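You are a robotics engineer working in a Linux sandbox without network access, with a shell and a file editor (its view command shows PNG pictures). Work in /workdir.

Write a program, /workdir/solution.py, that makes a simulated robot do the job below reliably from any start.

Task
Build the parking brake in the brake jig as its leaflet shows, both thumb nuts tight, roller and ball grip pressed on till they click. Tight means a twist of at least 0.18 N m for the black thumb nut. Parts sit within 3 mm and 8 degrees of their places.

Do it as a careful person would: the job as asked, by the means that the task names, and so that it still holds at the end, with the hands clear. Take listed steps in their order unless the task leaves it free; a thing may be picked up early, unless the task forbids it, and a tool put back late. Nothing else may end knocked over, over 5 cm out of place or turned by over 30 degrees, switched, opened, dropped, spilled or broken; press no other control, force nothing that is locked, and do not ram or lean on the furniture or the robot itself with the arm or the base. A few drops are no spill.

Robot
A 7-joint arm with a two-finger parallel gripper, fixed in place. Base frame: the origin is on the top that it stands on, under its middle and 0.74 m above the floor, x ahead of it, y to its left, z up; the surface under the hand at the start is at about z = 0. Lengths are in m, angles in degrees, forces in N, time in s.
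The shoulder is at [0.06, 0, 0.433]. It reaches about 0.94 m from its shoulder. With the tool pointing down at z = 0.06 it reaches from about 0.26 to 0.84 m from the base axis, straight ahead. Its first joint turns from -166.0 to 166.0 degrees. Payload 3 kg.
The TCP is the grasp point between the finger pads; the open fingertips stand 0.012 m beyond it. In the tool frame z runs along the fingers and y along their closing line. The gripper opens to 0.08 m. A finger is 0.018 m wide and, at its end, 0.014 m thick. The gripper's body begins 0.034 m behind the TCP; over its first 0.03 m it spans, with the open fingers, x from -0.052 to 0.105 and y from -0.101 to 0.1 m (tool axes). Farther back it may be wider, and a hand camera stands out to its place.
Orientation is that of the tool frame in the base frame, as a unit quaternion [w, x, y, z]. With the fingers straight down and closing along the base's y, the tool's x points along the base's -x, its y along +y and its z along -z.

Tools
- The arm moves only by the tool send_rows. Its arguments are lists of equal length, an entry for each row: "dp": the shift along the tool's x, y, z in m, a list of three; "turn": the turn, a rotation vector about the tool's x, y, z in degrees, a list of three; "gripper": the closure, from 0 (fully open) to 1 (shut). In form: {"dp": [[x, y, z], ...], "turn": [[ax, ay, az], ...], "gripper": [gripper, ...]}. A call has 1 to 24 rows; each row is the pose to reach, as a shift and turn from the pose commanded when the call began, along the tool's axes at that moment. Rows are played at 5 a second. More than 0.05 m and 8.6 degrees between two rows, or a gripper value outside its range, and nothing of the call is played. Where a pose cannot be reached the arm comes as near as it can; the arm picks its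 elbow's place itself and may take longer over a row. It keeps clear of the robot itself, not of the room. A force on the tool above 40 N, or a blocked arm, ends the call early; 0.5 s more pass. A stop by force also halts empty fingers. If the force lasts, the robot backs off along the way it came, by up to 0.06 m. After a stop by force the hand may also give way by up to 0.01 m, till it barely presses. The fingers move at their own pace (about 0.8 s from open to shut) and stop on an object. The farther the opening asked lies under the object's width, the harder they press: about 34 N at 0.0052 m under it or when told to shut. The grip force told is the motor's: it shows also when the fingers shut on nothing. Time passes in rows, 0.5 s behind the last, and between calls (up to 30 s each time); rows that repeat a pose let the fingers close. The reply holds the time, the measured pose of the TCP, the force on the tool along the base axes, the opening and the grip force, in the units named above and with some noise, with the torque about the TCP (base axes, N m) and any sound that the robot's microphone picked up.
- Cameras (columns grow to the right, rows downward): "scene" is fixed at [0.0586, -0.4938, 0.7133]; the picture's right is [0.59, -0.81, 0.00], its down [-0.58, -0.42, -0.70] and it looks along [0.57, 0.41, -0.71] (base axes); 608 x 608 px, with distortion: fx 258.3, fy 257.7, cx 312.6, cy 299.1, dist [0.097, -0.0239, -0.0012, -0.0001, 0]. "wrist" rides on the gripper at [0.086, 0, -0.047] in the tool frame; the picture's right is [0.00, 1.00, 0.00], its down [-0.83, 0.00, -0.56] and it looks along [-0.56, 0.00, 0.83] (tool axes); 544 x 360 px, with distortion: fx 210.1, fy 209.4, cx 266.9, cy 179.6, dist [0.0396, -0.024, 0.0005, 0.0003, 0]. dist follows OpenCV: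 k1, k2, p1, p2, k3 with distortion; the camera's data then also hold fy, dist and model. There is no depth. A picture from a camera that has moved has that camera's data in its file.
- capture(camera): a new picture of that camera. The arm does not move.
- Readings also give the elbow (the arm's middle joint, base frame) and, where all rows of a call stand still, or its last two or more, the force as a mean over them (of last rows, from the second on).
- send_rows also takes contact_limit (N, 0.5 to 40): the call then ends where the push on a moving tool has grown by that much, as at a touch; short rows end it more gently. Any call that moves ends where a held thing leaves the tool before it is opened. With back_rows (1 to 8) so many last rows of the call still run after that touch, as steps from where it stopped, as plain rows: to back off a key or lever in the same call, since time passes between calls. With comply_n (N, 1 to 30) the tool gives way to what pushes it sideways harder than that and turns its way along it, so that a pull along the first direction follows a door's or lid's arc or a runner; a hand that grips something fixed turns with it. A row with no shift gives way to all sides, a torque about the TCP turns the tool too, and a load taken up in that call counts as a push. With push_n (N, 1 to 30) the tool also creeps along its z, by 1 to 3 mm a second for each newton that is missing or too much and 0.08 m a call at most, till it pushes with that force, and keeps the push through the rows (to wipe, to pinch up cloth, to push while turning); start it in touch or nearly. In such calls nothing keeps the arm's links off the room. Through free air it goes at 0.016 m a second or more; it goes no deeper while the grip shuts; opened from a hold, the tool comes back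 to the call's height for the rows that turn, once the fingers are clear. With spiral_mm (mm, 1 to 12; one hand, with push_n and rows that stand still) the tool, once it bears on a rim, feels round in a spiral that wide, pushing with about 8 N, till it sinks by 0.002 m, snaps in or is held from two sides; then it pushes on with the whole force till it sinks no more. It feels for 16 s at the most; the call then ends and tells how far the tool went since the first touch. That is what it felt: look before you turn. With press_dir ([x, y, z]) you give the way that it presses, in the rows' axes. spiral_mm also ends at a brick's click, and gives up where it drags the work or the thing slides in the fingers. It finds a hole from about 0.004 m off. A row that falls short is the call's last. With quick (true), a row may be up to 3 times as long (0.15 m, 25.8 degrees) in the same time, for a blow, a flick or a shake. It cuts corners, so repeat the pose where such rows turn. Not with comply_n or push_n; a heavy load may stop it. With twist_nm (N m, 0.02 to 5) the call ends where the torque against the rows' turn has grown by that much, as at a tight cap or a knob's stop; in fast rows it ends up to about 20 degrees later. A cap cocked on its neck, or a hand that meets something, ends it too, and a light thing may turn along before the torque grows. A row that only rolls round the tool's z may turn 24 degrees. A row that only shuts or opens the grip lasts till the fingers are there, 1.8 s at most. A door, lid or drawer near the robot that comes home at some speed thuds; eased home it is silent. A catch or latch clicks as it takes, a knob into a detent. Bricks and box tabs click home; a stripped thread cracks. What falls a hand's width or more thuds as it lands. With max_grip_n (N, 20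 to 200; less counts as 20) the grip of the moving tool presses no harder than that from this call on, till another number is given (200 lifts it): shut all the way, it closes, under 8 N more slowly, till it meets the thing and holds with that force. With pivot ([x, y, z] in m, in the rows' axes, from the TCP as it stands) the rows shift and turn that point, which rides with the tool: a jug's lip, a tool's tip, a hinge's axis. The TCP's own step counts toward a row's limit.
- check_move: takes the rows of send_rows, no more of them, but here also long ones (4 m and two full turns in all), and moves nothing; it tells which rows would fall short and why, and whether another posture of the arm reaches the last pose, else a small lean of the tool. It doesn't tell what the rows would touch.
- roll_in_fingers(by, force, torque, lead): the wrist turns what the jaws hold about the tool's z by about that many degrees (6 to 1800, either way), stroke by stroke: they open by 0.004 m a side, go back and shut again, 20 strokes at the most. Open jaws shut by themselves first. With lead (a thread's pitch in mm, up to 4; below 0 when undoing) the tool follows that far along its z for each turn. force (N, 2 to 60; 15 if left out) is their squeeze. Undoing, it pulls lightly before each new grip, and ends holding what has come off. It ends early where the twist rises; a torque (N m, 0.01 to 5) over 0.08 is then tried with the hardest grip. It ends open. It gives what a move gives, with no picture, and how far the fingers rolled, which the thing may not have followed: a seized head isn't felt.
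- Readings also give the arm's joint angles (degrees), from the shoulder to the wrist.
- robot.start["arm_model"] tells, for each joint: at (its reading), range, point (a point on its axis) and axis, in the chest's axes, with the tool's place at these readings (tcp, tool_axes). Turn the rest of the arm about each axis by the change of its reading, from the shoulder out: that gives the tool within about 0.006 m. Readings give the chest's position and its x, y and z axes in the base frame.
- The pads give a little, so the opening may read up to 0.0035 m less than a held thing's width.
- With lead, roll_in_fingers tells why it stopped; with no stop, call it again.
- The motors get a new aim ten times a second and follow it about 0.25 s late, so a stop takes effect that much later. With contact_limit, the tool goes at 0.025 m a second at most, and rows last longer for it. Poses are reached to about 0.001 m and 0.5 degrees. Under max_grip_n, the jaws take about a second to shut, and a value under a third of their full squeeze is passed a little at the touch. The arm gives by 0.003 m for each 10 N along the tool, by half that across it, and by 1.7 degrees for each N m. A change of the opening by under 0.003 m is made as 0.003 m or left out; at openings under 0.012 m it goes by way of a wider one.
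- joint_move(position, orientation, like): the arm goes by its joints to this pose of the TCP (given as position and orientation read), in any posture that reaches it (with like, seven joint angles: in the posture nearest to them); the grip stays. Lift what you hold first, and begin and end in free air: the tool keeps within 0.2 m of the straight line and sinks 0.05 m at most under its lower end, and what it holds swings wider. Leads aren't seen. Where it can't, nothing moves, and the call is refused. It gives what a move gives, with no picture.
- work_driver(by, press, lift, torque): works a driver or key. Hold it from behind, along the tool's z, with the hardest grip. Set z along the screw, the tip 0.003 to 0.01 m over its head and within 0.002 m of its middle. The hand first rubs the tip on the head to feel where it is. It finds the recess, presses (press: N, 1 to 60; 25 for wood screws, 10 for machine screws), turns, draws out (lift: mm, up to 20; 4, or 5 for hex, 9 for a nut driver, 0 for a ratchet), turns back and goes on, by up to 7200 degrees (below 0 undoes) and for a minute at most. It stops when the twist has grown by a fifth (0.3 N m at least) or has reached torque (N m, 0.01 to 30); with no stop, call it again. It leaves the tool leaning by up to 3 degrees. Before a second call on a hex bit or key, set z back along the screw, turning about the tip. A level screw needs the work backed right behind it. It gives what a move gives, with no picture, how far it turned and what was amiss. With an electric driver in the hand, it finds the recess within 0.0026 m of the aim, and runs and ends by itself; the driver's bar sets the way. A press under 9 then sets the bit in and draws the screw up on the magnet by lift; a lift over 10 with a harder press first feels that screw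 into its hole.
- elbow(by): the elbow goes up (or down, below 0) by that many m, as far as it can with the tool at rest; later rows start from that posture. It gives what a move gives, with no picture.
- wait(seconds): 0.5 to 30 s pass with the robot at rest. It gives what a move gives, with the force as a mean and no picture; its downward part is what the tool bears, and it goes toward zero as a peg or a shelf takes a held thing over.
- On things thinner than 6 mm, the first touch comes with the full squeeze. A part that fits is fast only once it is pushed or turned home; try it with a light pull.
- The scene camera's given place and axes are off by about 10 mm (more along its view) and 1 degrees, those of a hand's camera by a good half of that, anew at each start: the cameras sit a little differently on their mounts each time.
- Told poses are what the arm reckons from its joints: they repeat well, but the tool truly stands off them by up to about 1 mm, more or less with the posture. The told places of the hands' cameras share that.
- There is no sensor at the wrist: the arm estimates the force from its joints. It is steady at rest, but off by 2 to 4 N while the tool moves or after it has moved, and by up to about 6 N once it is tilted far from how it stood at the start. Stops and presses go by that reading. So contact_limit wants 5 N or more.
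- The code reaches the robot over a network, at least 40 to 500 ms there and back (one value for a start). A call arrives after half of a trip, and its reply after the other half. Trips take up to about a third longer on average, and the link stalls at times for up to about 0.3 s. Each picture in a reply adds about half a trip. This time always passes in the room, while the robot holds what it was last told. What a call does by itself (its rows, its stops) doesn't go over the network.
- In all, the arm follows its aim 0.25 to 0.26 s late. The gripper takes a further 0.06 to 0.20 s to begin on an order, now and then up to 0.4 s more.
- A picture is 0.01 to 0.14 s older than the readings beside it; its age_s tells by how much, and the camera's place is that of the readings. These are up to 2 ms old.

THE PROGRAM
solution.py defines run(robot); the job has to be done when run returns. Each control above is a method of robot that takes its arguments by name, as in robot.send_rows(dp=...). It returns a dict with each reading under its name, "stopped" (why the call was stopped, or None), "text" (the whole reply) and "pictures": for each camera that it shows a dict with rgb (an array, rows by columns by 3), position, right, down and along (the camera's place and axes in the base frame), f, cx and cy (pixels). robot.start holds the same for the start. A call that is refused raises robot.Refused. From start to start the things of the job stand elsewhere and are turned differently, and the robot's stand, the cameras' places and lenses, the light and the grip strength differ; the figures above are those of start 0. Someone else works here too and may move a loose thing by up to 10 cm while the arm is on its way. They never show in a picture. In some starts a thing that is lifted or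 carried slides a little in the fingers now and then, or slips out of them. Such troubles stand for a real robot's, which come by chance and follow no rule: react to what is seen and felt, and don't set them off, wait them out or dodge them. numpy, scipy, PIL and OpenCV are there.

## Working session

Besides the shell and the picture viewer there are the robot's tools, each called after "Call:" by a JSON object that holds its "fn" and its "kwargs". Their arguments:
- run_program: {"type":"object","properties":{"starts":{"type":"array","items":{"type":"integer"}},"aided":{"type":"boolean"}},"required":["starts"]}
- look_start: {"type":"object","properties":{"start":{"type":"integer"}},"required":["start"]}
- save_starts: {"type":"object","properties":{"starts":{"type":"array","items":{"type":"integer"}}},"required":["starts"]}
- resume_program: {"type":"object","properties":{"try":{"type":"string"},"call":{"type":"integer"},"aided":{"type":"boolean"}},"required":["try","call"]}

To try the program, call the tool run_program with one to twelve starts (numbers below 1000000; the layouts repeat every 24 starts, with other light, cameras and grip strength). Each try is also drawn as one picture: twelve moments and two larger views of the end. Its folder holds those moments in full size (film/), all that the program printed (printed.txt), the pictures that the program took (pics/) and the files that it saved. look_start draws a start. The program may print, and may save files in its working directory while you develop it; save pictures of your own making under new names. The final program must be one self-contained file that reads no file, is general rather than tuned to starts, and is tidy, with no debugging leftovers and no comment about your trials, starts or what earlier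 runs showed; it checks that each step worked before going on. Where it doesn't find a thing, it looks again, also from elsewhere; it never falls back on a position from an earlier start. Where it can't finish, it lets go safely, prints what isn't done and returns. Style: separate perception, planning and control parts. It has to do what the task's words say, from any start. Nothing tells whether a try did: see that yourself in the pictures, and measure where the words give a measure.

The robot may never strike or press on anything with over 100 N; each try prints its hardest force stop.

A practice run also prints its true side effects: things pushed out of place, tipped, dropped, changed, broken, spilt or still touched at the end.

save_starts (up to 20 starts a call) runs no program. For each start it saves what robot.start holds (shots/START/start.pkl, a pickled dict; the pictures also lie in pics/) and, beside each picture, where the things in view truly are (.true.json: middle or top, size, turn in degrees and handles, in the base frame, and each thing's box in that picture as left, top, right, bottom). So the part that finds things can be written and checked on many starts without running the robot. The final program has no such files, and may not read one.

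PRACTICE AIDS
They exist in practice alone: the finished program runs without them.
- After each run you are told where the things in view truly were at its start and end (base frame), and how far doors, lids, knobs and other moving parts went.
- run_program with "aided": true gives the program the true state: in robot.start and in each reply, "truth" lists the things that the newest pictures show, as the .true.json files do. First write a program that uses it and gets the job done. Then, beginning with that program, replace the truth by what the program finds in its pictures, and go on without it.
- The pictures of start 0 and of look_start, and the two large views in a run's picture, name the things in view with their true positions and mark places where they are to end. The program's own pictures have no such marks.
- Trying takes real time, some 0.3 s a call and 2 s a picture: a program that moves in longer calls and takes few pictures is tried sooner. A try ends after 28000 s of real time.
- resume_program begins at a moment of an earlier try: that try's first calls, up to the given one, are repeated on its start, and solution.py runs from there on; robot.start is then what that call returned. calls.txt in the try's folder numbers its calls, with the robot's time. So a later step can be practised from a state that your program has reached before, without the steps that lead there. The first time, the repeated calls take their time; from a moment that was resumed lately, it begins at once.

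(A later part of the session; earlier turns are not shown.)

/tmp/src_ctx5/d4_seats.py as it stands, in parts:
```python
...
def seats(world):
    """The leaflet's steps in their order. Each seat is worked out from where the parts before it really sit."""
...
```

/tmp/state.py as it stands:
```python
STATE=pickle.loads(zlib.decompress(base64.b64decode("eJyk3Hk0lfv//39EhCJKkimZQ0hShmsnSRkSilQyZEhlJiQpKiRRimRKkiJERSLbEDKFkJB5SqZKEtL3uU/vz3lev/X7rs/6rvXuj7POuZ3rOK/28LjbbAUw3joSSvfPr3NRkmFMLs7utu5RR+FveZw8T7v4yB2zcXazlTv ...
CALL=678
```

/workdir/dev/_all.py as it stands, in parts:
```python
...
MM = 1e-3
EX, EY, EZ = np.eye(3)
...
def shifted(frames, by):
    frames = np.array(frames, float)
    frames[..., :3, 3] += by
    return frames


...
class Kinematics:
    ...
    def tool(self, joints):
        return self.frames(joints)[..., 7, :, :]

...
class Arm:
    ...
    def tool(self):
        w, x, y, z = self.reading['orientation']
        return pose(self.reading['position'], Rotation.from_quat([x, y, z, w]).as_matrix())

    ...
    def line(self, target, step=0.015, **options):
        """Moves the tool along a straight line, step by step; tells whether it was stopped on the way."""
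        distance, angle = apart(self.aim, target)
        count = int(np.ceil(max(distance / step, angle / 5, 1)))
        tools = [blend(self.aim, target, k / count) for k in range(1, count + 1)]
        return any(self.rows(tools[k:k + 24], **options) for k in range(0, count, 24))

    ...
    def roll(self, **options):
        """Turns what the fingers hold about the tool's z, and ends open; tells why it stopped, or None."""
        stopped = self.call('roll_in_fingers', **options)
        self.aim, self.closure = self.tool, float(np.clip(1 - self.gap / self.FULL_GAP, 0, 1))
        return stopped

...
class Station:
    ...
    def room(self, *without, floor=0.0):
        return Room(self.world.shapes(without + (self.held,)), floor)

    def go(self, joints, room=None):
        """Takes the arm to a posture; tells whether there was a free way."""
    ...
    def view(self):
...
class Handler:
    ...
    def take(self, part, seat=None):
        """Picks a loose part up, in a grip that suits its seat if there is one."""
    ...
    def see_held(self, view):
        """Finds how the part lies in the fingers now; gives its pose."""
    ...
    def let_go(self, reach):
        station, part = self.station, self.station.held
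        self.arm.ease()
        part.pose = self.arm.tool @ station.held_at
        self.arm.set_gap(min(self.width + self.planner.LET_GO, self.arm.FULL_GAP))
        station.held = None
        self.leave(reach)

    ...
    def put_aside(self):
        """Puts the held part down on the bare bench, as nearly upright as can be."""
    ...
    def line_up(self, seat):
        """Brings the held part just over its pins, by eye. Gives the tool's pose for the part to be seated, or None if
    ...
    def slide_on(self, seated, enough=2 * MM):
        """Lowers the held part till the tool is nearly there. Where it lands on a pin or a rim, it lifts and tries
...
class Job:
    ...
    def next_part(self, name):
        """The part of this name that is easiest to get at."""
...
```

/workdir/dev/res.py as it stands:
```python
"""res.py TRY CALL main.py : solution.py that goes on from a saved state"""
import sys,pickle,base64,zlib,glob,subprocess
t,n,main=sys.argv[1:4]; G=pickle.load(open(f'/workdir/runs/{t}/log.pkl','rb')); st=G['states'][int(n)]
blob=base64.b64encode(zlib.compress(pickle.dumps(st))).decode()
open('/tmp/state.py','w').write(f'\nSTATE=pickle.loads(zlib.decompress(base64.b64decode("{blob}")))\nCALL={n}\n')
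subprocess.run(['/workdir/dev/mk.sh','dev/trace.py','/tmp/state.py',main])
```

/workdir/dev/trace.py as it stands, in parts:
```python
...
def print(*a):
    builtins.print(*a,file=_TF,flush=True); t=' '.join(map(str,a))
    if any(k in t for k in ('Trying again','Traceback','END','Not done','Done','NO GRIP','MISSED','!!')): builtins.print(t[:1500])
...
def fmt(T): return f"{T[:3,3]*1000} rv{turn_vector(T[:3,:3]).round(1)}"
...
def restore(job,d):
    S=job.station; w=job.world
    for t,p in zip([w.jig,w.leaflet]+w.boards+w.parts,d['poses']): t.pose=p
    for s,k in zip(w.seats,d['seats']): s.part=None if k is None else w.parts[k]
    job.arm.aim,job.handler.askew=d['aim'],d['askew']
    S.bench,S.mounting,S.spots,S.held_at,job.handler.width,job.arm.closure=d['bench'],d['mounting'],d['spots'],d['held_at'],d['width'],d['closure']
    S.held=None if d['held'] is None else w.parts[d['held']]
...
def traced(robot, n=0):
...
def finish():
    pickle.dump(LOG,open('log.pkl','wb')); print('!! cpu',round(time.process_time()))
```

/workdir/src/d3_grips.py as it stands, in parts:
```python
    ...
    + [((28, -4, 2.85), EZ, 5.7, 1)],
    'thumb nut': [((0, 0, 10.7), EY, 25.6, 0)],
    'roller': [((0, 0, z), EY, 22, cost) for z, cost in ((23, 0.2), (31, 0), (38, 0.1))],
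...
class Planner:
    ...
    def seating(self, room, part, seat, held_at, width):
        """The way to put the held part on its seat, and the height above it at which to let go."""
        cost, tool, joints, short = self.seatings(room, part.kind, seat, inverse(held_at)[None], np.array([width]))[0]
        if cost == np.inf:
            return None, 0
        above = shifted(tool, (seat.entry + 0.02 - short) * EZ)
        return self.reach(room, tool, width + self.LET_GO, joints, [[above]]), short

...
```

```bash
cd /workdir
sed -i "s/'thumb nut': \[((0, 0, 10.7), EY, 25.6, 0)\]/'thumb nut': [((0, 0, 13.5), EY, 25.6, 0)]/" src/d3_grips.py
cat > dev/e8.py <<'E'
def run(robot):
    job,spy=traced(robot,CALL); restore(job,STATE); S,H,arm=job.station,job.handler,job.arm
    def tell(*ks):
        S.view(); print('   ',[(t['name'][-8:],t['centre'],t['yaw'],t['tilt']) for t in spy.truth if any(k in t['name'] for k in ks)])
    def bring(seat):
        spy.loud=False; part=job.next_part(seat.name)
        for _ in range(5):
            H.take(part,seat)
            reach,short=H.planner.seating(S.room(),part,seat,S.held_at,H.width)
            if reach and not H.askew and S.go(reach.joints): break
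            H.put_aside()
        seated=H.line_up(seat); spy.loud=True; print('seated',fmt(seated),'q',arm.joints)
        return part,reach,seated
    try:
        for seat in job.world.seats[11:]:
            part,reach,seated=bring(seat)
            H.slide_on(seated,seat.entry-2.5*MM); tell('roller','ball')
            for limit in (12,18,25,35):
                arm.line(shifted(seated,-14*MM*EZ),1*MM,contact_limit=limit); print('PRESS',limit,(arm.tool[:3,3]-seated[:3,3])*1000,arm.reading.get('sound')); tell('roller','ball')
                H.see_held(S.view())
            H.let_go(reach); part.pose=seat.pose; seat.part=part; tell('roller','ball')
        seat=job.world.seats[10]; part,reach,seated=bring(seat)
        H.slide_on(seated,9.2*MM); tell('nut','mount','cover')
        for _ in range(5):
            left=arm.tool[2,3]-seated[2,3]
            r=arm.roll(by=float(np.clip(left/1.25/MM*360+200,200,1800)),lead=1.25 if left>0 else 0,torque=0.2,force=25); print('ROLL',r,(arm.tool[:3,3]-seated[:3,3])*1000,arm.joints); tell('nut','mount','cover')
            if r: break
        for tq in (0.2,0.3,0.4,0.6,1.0,2.0):
            r=arm.roll(by=90,torque=tq,force=60); print('ROLL',tq,r,(arm.tool[:3,3]-seated[:3,3])*1000); tell('nut','mount','cover')
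        print('END',spy.n)
    except Exception:
        import traceback; print(traceback.format_exc()[-1500:])
    finish()
E
python3 dev/res.py 016_start12 678 dev/e8.py
```

```text
(no output)
```

Call:
{"fn": "resume_program", "kwargs": {"try": "016_start12", "call": 678, "aided": true}}

```text
start 12: the program ran to its end; ended at 1767 s after 240 calls; force stops 0; side effects: none; picture: runs/018_start12/film.png
truly, at the start (base frame, m): studded brake mount middle [0.243, 0.443, 0.025], turned 3.0 degrees; flanged bronze bush middle [0.309, 0.325, 0.007], turned -176.0 degrees; white nylon collar middle [0.558, 0.202, 0.024], turned -4.0 degrees; flanged bronze bush middle [0.318, 0.444, 0.007], turned 19.0 degrees; white nylon collar middle [0.562, 0.257, 0.024], turned -4.0 degrees; long blue brake lever middle [0.05, 0.312, 0.021], turned -51.0 degrees; silver shoe arm middle [0.44, 0.229, 0.037], turned -90.0 degrees; orange toggle link middle [0.658, 0.193, 0.022], turned -4.0 degrees; grey brake cover middle [0.662, 0.263, 0.021], turned -4.0 degrees; black thumb nut middle [0.768, 0.221, 0.008], turned 71.0 degrees; black thumb nut middle [0.347, 0.401, 0.008], turned 70.0 degrees; red ball grip middle [0.581, 0.477, 0.015], turned -157.0 degrees; fluted shoe roller middle [0.41, 0.122, 0.011], turned 17.0 degrees
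truly, at the end (base frame, m): studded brake mount middle [0.441, 0.309, 0.039], turned 0.0 degrees; white nylon collar middle [0.413, 0.29, 0.041], turned 5.0 degrees; white nylon collar middle [0.469, 0.291, 0.041], turned -93.0 degrees; long blue brake lever middle [0.387, 0.312, 0.037], turned 141.0 degrees; silver shoe arm middle [0.475, 0.257, 0.048], turned -81.0 degrees; orange toggle link middle [0.455, 0.262, 0.039], turned 152.0 degrees; grey brake cover middle [0.441, 0.283, 0.05], turned 0.0 degrees; black thumb nut middle [0.768, 0.221, 0.008], turned 71.0 degrees; black thumb nut middle [0.347, 0.401, 0.008], turned 70.0 degrees; red ball grip middle [0.479, 0.116, 0.015], turned -120.0 degrees; fluted shoe roller middle [0.481, 0.22, 0.058], turned -6.0 degrees; second brake kitting board middle [0.634, 0.285, 0.012], turned -4.0 degrees; first brake kitting board middle [0.149, 0.252, 0.012], turned -15.0 degrees
Traceback (most recent call last):
  File "solution.py", line 2159, in run
    part,reach,seated=bring(seat)
                      ~~~~~^^^^^^
  File "solution.py", line 2155, in bring
    seated=H.line_up(seat); spy.loud=True; print('seated',fmt(seated),'q',arm.joints)
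  File "solution.py", line 2102, in w
    try: r=f(*a,**k)
           ~^^^^^^^^
  File "solution.py", line 1924, in line_up
    held = self.see_held(view)
  File "solution.py", line 1887, in see_held
    seen, swung = seen_in_hand(station.held.kind, view, station.held_at)
                               ^^^^^^^^^^^^^^^^^
AttributeError: 'NoneType' object has no attribute 'kind'

!! cpu 42
```

```bash
cd /workdir; cat runs/018_start12/trace.txt | cut -c1-420
```

```text
#678 t1327 cpu6 take roller roller
    saw roller score 0.74/0.62 [  -9. -163.   10.] err[ 1.25  0.37 -1.46] tilt 90/89
    grip lean 30 ways 1 w 22.0 cost 12.7 q[ -69.   65.   52.  154. -153.   46.   94.]
    sight [2.55 0.97 0.11] err[ 3.79  1.34 -1.35] tilt 90/89
    #704 in hand share 0.34 moved [ 0.01 -0.28 -2.12] rv[-0.  0. -0.] gap 21.1
#704 t1377 cpu8 put_aside 
    #710 in hand share 0.52 moved [ 0.03 -0.    0.  ] rv[ 0. -0.  0.] gap 21.1
#714 t1402 cpu13 take roller roller
    saw roller score 0.81/0.74 [  51. -179.   22.] err[ 0.51 -0.21 -1.17] tilt 0/0
    grip lean 0 ways 1 w 22.0 cost 0.2 q[ 11.  30.   0. 138.  -1.  12.  21.]
    sight [-0.17  0.06 -0.01] err[ 0.34 -0.15 -1.18] tilt 0/0
    #736 in hand share 0.69 moved [-0.1  -0.15 -1.08] rv[ 0.1 -0.1 -0. ] gap 21.3
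    #740 in hand share 0.44 moved [-0.05  0.04  0.07] rv[ 0.  -0.1 -0. ] gap 21.3
      view off [-0.17 -0.16  0.6 ] rv[-0.03 -0.05 -0.06] mount[0.82 0.77]0.3 lever[0.5  0.47]-0.0 shoe [0.42 0.53]0.0
    #743 in hand share 0.46 moved [-0.05 -0.01  0.  ] rv[ 0.  -0.1 -0. ] gap 21.3
      view off [-0.33 -0.26  0.37] rv[-0.04 -0.02 -0.07] mount[0.78 0.96]0.2 lever[0.57 0.47]-0.0 shoe [0.55 0.74]-0.2
seated [480.31 219.39  68.  ] rv[  24.5 -178.    -0.1] q [ 26.2  28.4   1.  139.   -1.6  12.7  12.9]
    #744 send_rows {} p[480.1 219.5 108.1] F[-0.6 -0.2 -1.2] M[ 0.11 -0.23  0.28] gap21.3 turn: [150.0, -270.0]
    #745 send_rows {'contact_limit': 7} p[480.7 219.6  72.1] F[ 0.8 -1.1 -0.1] M[ 0.13 -0.16  0.29] gap21.3 turn: [150.0, -270.0]
    #746 send_rows {'contact_limit': 7} p[480.7 219.6  69. ] F[ 0.2  0.2 -1.2] M[-0.08 -0.22  0.2 ] gap21.3 turn: [150.0, -270.0] / stopped in row 4: touch's line, as far along as the tool got
    slide_on True off [0.39 0.21 1.  ] F[ 0.2  0.2 -1.2]
    #747 wait {'seconds': 0.5} p[480.7 219.6  69. ] F[ 0.2  0.3 -1.4] M[-0.08 -0.23  0.19] gap21.3 mean force: [0.23, 0.24, -1.37]
    [('all grip', [0.581, 0.477, 0.015], -157.0, 82), ('e roller', [0.48, 0.219, 0.059], -5.0, 0)]
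    #749 send_rows {'contact_limit': 12} p[481.1 219.8  68.9] F[ 0.6 -0.6  0.1] M[ 0.01 -0.05  0.19] gap21.3 turn: [150.0, -270.0] / stopped in row 6: touch's line, as far along as the tool got
PRESS 12 [0.79 0.41 0.9 ] None
    #750 wait {'seconds': 0.5} p[481.1 219.8  68.9] F[ 0.9 -0.5 -0.2] M[ 0.02 -0.06  0.19] gap21.3 mean force: [0.82, -0.52, -0.16]
    [('all grip', [0.581, 0.477, 0.015], -157.0, 82), ('e roller', [0.48, 0.22, 0.059], -5.0, 0)]
    #752 wait {'seconds': 0.5} p[481.1 219.8  68.9] F[ 0.8 -0.6 -0.3] M[ 0.01 -0.07  0.2 ] gap21.3 mean force: [0.84, -0.55, -0.25]
    #753 in hand share 0.28 moved [-0.    0.03  0.05] rv[-0. -0.  0.] gap 21.3
    #754 send_rows {'contact_limit': 18} p[480.6 219.9  67.5] F[0.  0.7 0.4] M[0.11 0.02 0.25] gap21.3 turn: [150.0, -270.0] / heard: snap / stopped in row 10: touch's line, as far along as the tool got
PRESS 18 [ 0.29  0.51 -0.5 ] None
    #755 wait {'seconds': 0.5} p[480.8 219.8  67.5] F[ 0.6  0.8 -1.4] M[0.11 0.   0.25] gap21.3 mean force: [0.57, 0.91, -1.22]
    [('all grip', [0.581, 0.477, 0.015], -157.0, 82), ('e roller', [0.48, 0.219, 0.058], -5.0, 1)]
    #757 wait {'seconds': 0.5} p[480.8 219.8  67.5] F[ 0.8  0.8 -1.6] M[0.1  0.   0.26] gap21.3 mean force: [0.68, 0.77, -1.48]
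    #758 in hand share 0.32 moved [-0.02  0.09 -0.43] rv[-0. -0. -0.] gap 21.3
    #759 send_rows {'contact_limit': 25} p[481.1 220.1  67.3] F[ 0.4 -0.7  2.5] M[ 0.15 -0.04  0.19] gap21.5 turn: [150.0, -270.0] / stopped in row 12: touch's line, as far along as the tool got
PRESS 25 [ 0.79  0.71 -0.7 ] None
    #760 wait {'seconds': 0.5} p[481.1 220.2  67.3] F[ 1.1 -0.4  0.3] M[ 0.17 -0.04  0.19] gap21.5 mean force: [1.06, -0.29, 0.66]
    [('all grip', [0.581, 0.477, 0.015], -157.0, 82), ('e roller', [0.48, 0.22, 0.058], -5.0, 2)]
    #762 wait {'seconds': 0.5} p[481.1 220.   67.3] F[0.3 0.5 0.5] M[ 0.19 -0.16  0.16] gap21.5 mean force: [1.11, -0.17, 0.35]
    #763 in hand share 0.30 moved [ 0.02 -0.   -0.14] rv[-0.  0. -0.] gap 21.5
    #764 send_rows {'contact_limit': 35} p[482.3 219.7  67. ] F[-4.6 -4.7 32.1] M[-0.03  0.1   0.21] gap21.5 turn: [150.0, -270.0]
PRESS 35 [ 1.99  0.31 -1.  ] None
    #765 wait {'seconds': 0.5} p[482.7 219.9  66.9] F[-4.5 -2.7 31.8] M[0.   0.1  0.21] gap21.5 mean force: [-4.28, -3.98, 31.88]
    [('all grip', [0.581, 0.477, 0.015], -157.0, 82), ('e roller', [0.482, 0.22, 0.058], -6.0, 2)]
    #767 wait {'seconds': 0.5} p[483.2 220.2  66.8] F[-3.8 -2.3 31.4] M[0.01 0.07 0.21] gap21.5 mean force: [-3.98, -2.47, 31.52]
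    #768 in hand share 0.32 SWUNG moved [-0.36 -0.01 -0.31] rv[-0.3  4.8 -0. ] gap 21.5
    #769 send_rows {} p[483.4 220.3  67. ] F[-0.1  0.   2.7] M[0.04 0.17 0.27] gap21.5 turn: [150.0, -270.0]
    #770 send_rows {} p[483.4 220.3  67. ] F[ 1.   0.6 -1.3] M[0.   0.16 0.25] gap27.6 mean force: [1.0, 0.55, -1.12] / turn: [150.0, -270.0]
    #771 send_rows {'contact_limit': 20} p[483.4 220.4 122.9] F[ 1.8  1.2 -2. ] M[-0.01  0.11  0.17] gap27.6 turn: [150.0, -270.0]
    #772 wait {'seconds': 0.5} p[483.5 220.4 122.7] F[ 1.8  1.2 -2. ] M[-0.01  0.11  0.18] gap27.6 mean force: [1.7, 1.12, -2.03]
    [('all grip', [0.581, 0.477, 0.015], -157.0, 82), ('e roller', [0.481, 0.22, 0.058], -6.0, 0)]
#773 t1498 cpu26 take ball grip ball grip
    saw ball grip score 0.73/0.72 [161. 192.  15.] err[ 0.75  0.2  -0.68] tilt 82/82
    grip lean 19 ways 1 w 31.4 cost 17.6 q[ 59.  60. -13.  81. -11.  33. -47.]
    sight [ 0.13 -0.13 -0.06] err[ 0.88  0.07 -0.73] tilt 82/82
    #795 in hand share 0.64 moved [-0.05 -0.29  0.02] rv[-0.   0.   0.1] gap 29.4
#795 t1538 cpu27 put_aside 
    #799 in hand share 0.63 moved [ 0.01  0.11 -0.33] rv[-0. -0.  0.] gap 29.4
    #801 send_rows {'contact_limit': 7} p[482.7 116.4  25.7] F[ 0.3 -0.4  1.1] M[0.13 0.06 0.2 ] gap29.4 turn: [190.0, -250.0] / stopped in row 10: touch's line, as far along as the tool got
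#803 t1553 cpu28 take ball grip ball grip
    saw ball grip score 0.80/0.79 [  68. -163.   16.] err[0.38 0.41 0.23] tilt 101/101
    grip lean 9 ways 1 w 31.4 cost 18.0 q[ 14.  36.   3. 136.  -0.  -0. -10.]
    sight [ 0.31 -0.12  0.06] err[0.68 0.29 0.28] tilt 101/101
    #824 in hand share 0.50 moved [ 0.06 -0.39 -0.57] rv[-0.  -0.  -0.1] gap 30.0
#824 t1593 cpu31 put_aside 
    #827 in hand share 0.40 moved [0.02 0.13 0.21] rv[-0.   0.  -0.1] gap 30.0
#832 t1610 cpu32 take ball grip ball grip
    saw ball grip score 0.79/0.78 [  61. -170.   15.] err[ 1.63  0.67 -0.76] tilt 80/82
    grip lean 10 ways 1 w 31.4 cost 17.4 q[   4.   28.   14.  148.    2.   11. -136.]
    sight [-0.39  0.03 -0.07] err[ 1.24  0.7  -0.83] tilt 80/82
    #853 in hand share 0.50 moved [-0.03 -0.04 -0.52] rv[0.  0.1 0. ] gap 30.2
#853 t1647 cpu33 put_aside 
    #856 in hand share 0.47 moved [-0.04  0.02  0.21] rv[-0.   0.1 -0. ] gap 30.2
    #858 send_rows {'contact_limit': 7} p[479.2 115.9  18.8] F[ 1.  -1.8 -0.5] M[0.18 0.29 0.14] gap30.2 turn: [310.0, -110.0] / stopped in row 10: touch's line, as far along as the tool got
#860 t1660 cpu34 take ball grip ball grip
    saw ball grip score 0.78/0.78 [  59. -168.   15.] err[ 0.71  0.58 -0.83] tilt 81/82
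    grip lean 9 ways 1 w 31.4 cost 17.4 q[   5.   28.   14.  149.    3.   10. -135.]
    sight [-0.42  0.21  0.02] err[ 0.3   0.79 -0.81] tilt 81/82
    #881 in hand share 0.50 moved [-0.03 -0.07 -0.49] rv[ 0.   0.1 -0. ] gap 30.2
#881 t1699 cpu37 put_aside 
    #884 in hand share 0.48 moved [-0.05 -0.03  0.25] rv[ 0.   0.1 -0. ] gap 30.2
    #886 send_rows {'contact_limit': 7} p[478.9 115.5  18.9] F[ 2.  -1.4  0.3] M[0.16 0.06 0.31] gap30.2 turn: [310.0, -110.0] / stopped in row 10: touch's line, as far along as the tool got
#888 t1713 cpu38 take ball grip ball grip
    saw ball grip score 0.78/0.78 [  59. -169.   15.] err[ 0.62 -0.02 -0.7 ] tilt 80/82
    grip lean 10 ways 1 w 31.4 cost 17.4 q[   5.   28.   14.  148.    4.   10. -136.]
    sight [-0.37  0.16 -0.02] err[ 0.25  0.14 -0.73] tilt 80/82
    #909 in hand share 0.53 moved [-0.03 -0.08 -0.62] rv[-0.   0.1 -0. ] gap 30.2
#909 t1752 cpu41 put_aside 
    #912 in hand share 0.47 moved [-0.05 -0.02  0.26] rv[-0.   0.1 -0. ] gap 30.2
    #914 send_rows {'contact_limit': 7} p[479.4 115.6  18.8] F[ 0.4 -1.8 -1.9] M[0.14 0.04 0.15] gap30.2 turn: [310.0, -110.0] / stopped in row 11: touch's line, as far along as the tool got
Traceback (most recent call last):
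  File "solution.py", line 2159, in run
    part,reach,seated=bring(seat)
                      ~~~~~^^^^^^
  File "solution.py", line 2155, in bring
    seated=H.line_up(seat); spy.loud=True; print('seated',fmt(seated),'q',arm.joints)
  File "solution.py", line 2102, in w
    try: r=f(*a,**k)
           ~^^^^^^^^
  File "solution.py", line 1924, in line_up
    held = self.see_held(view)
  File "solution.py", line 1887, in see_held
    seen, swung = seen_in_hand(station.held.kind, view, station.held_at)
                               ^^^^^^^^^^^^^^^^^
AttributeError: 'NoneType' object has no attribute 'kind'

!! cpu 42
```

```bash
cd /workdir && ls && wc -l src/*.py
```

```text
dev
pics
runs
shots
solution.py
src
start0
   266 src/a_geometry.py
   151 src/b1_shapes.py
    48 src/b2_seats.py
   212 src/c1_views.py
   232 src/c2_search.py
    53 src/c3_world.py
    85 src/c4_checks.py
    93 src/d1_kinematics.py
   170 src/d2_room.py
   216 src/d3_grips.py
    85 src/e1_arm.py
   192 src/f1_eyes.py
   163 src/f2_hands.py
    87 src/g_job.py
  2053 total
```

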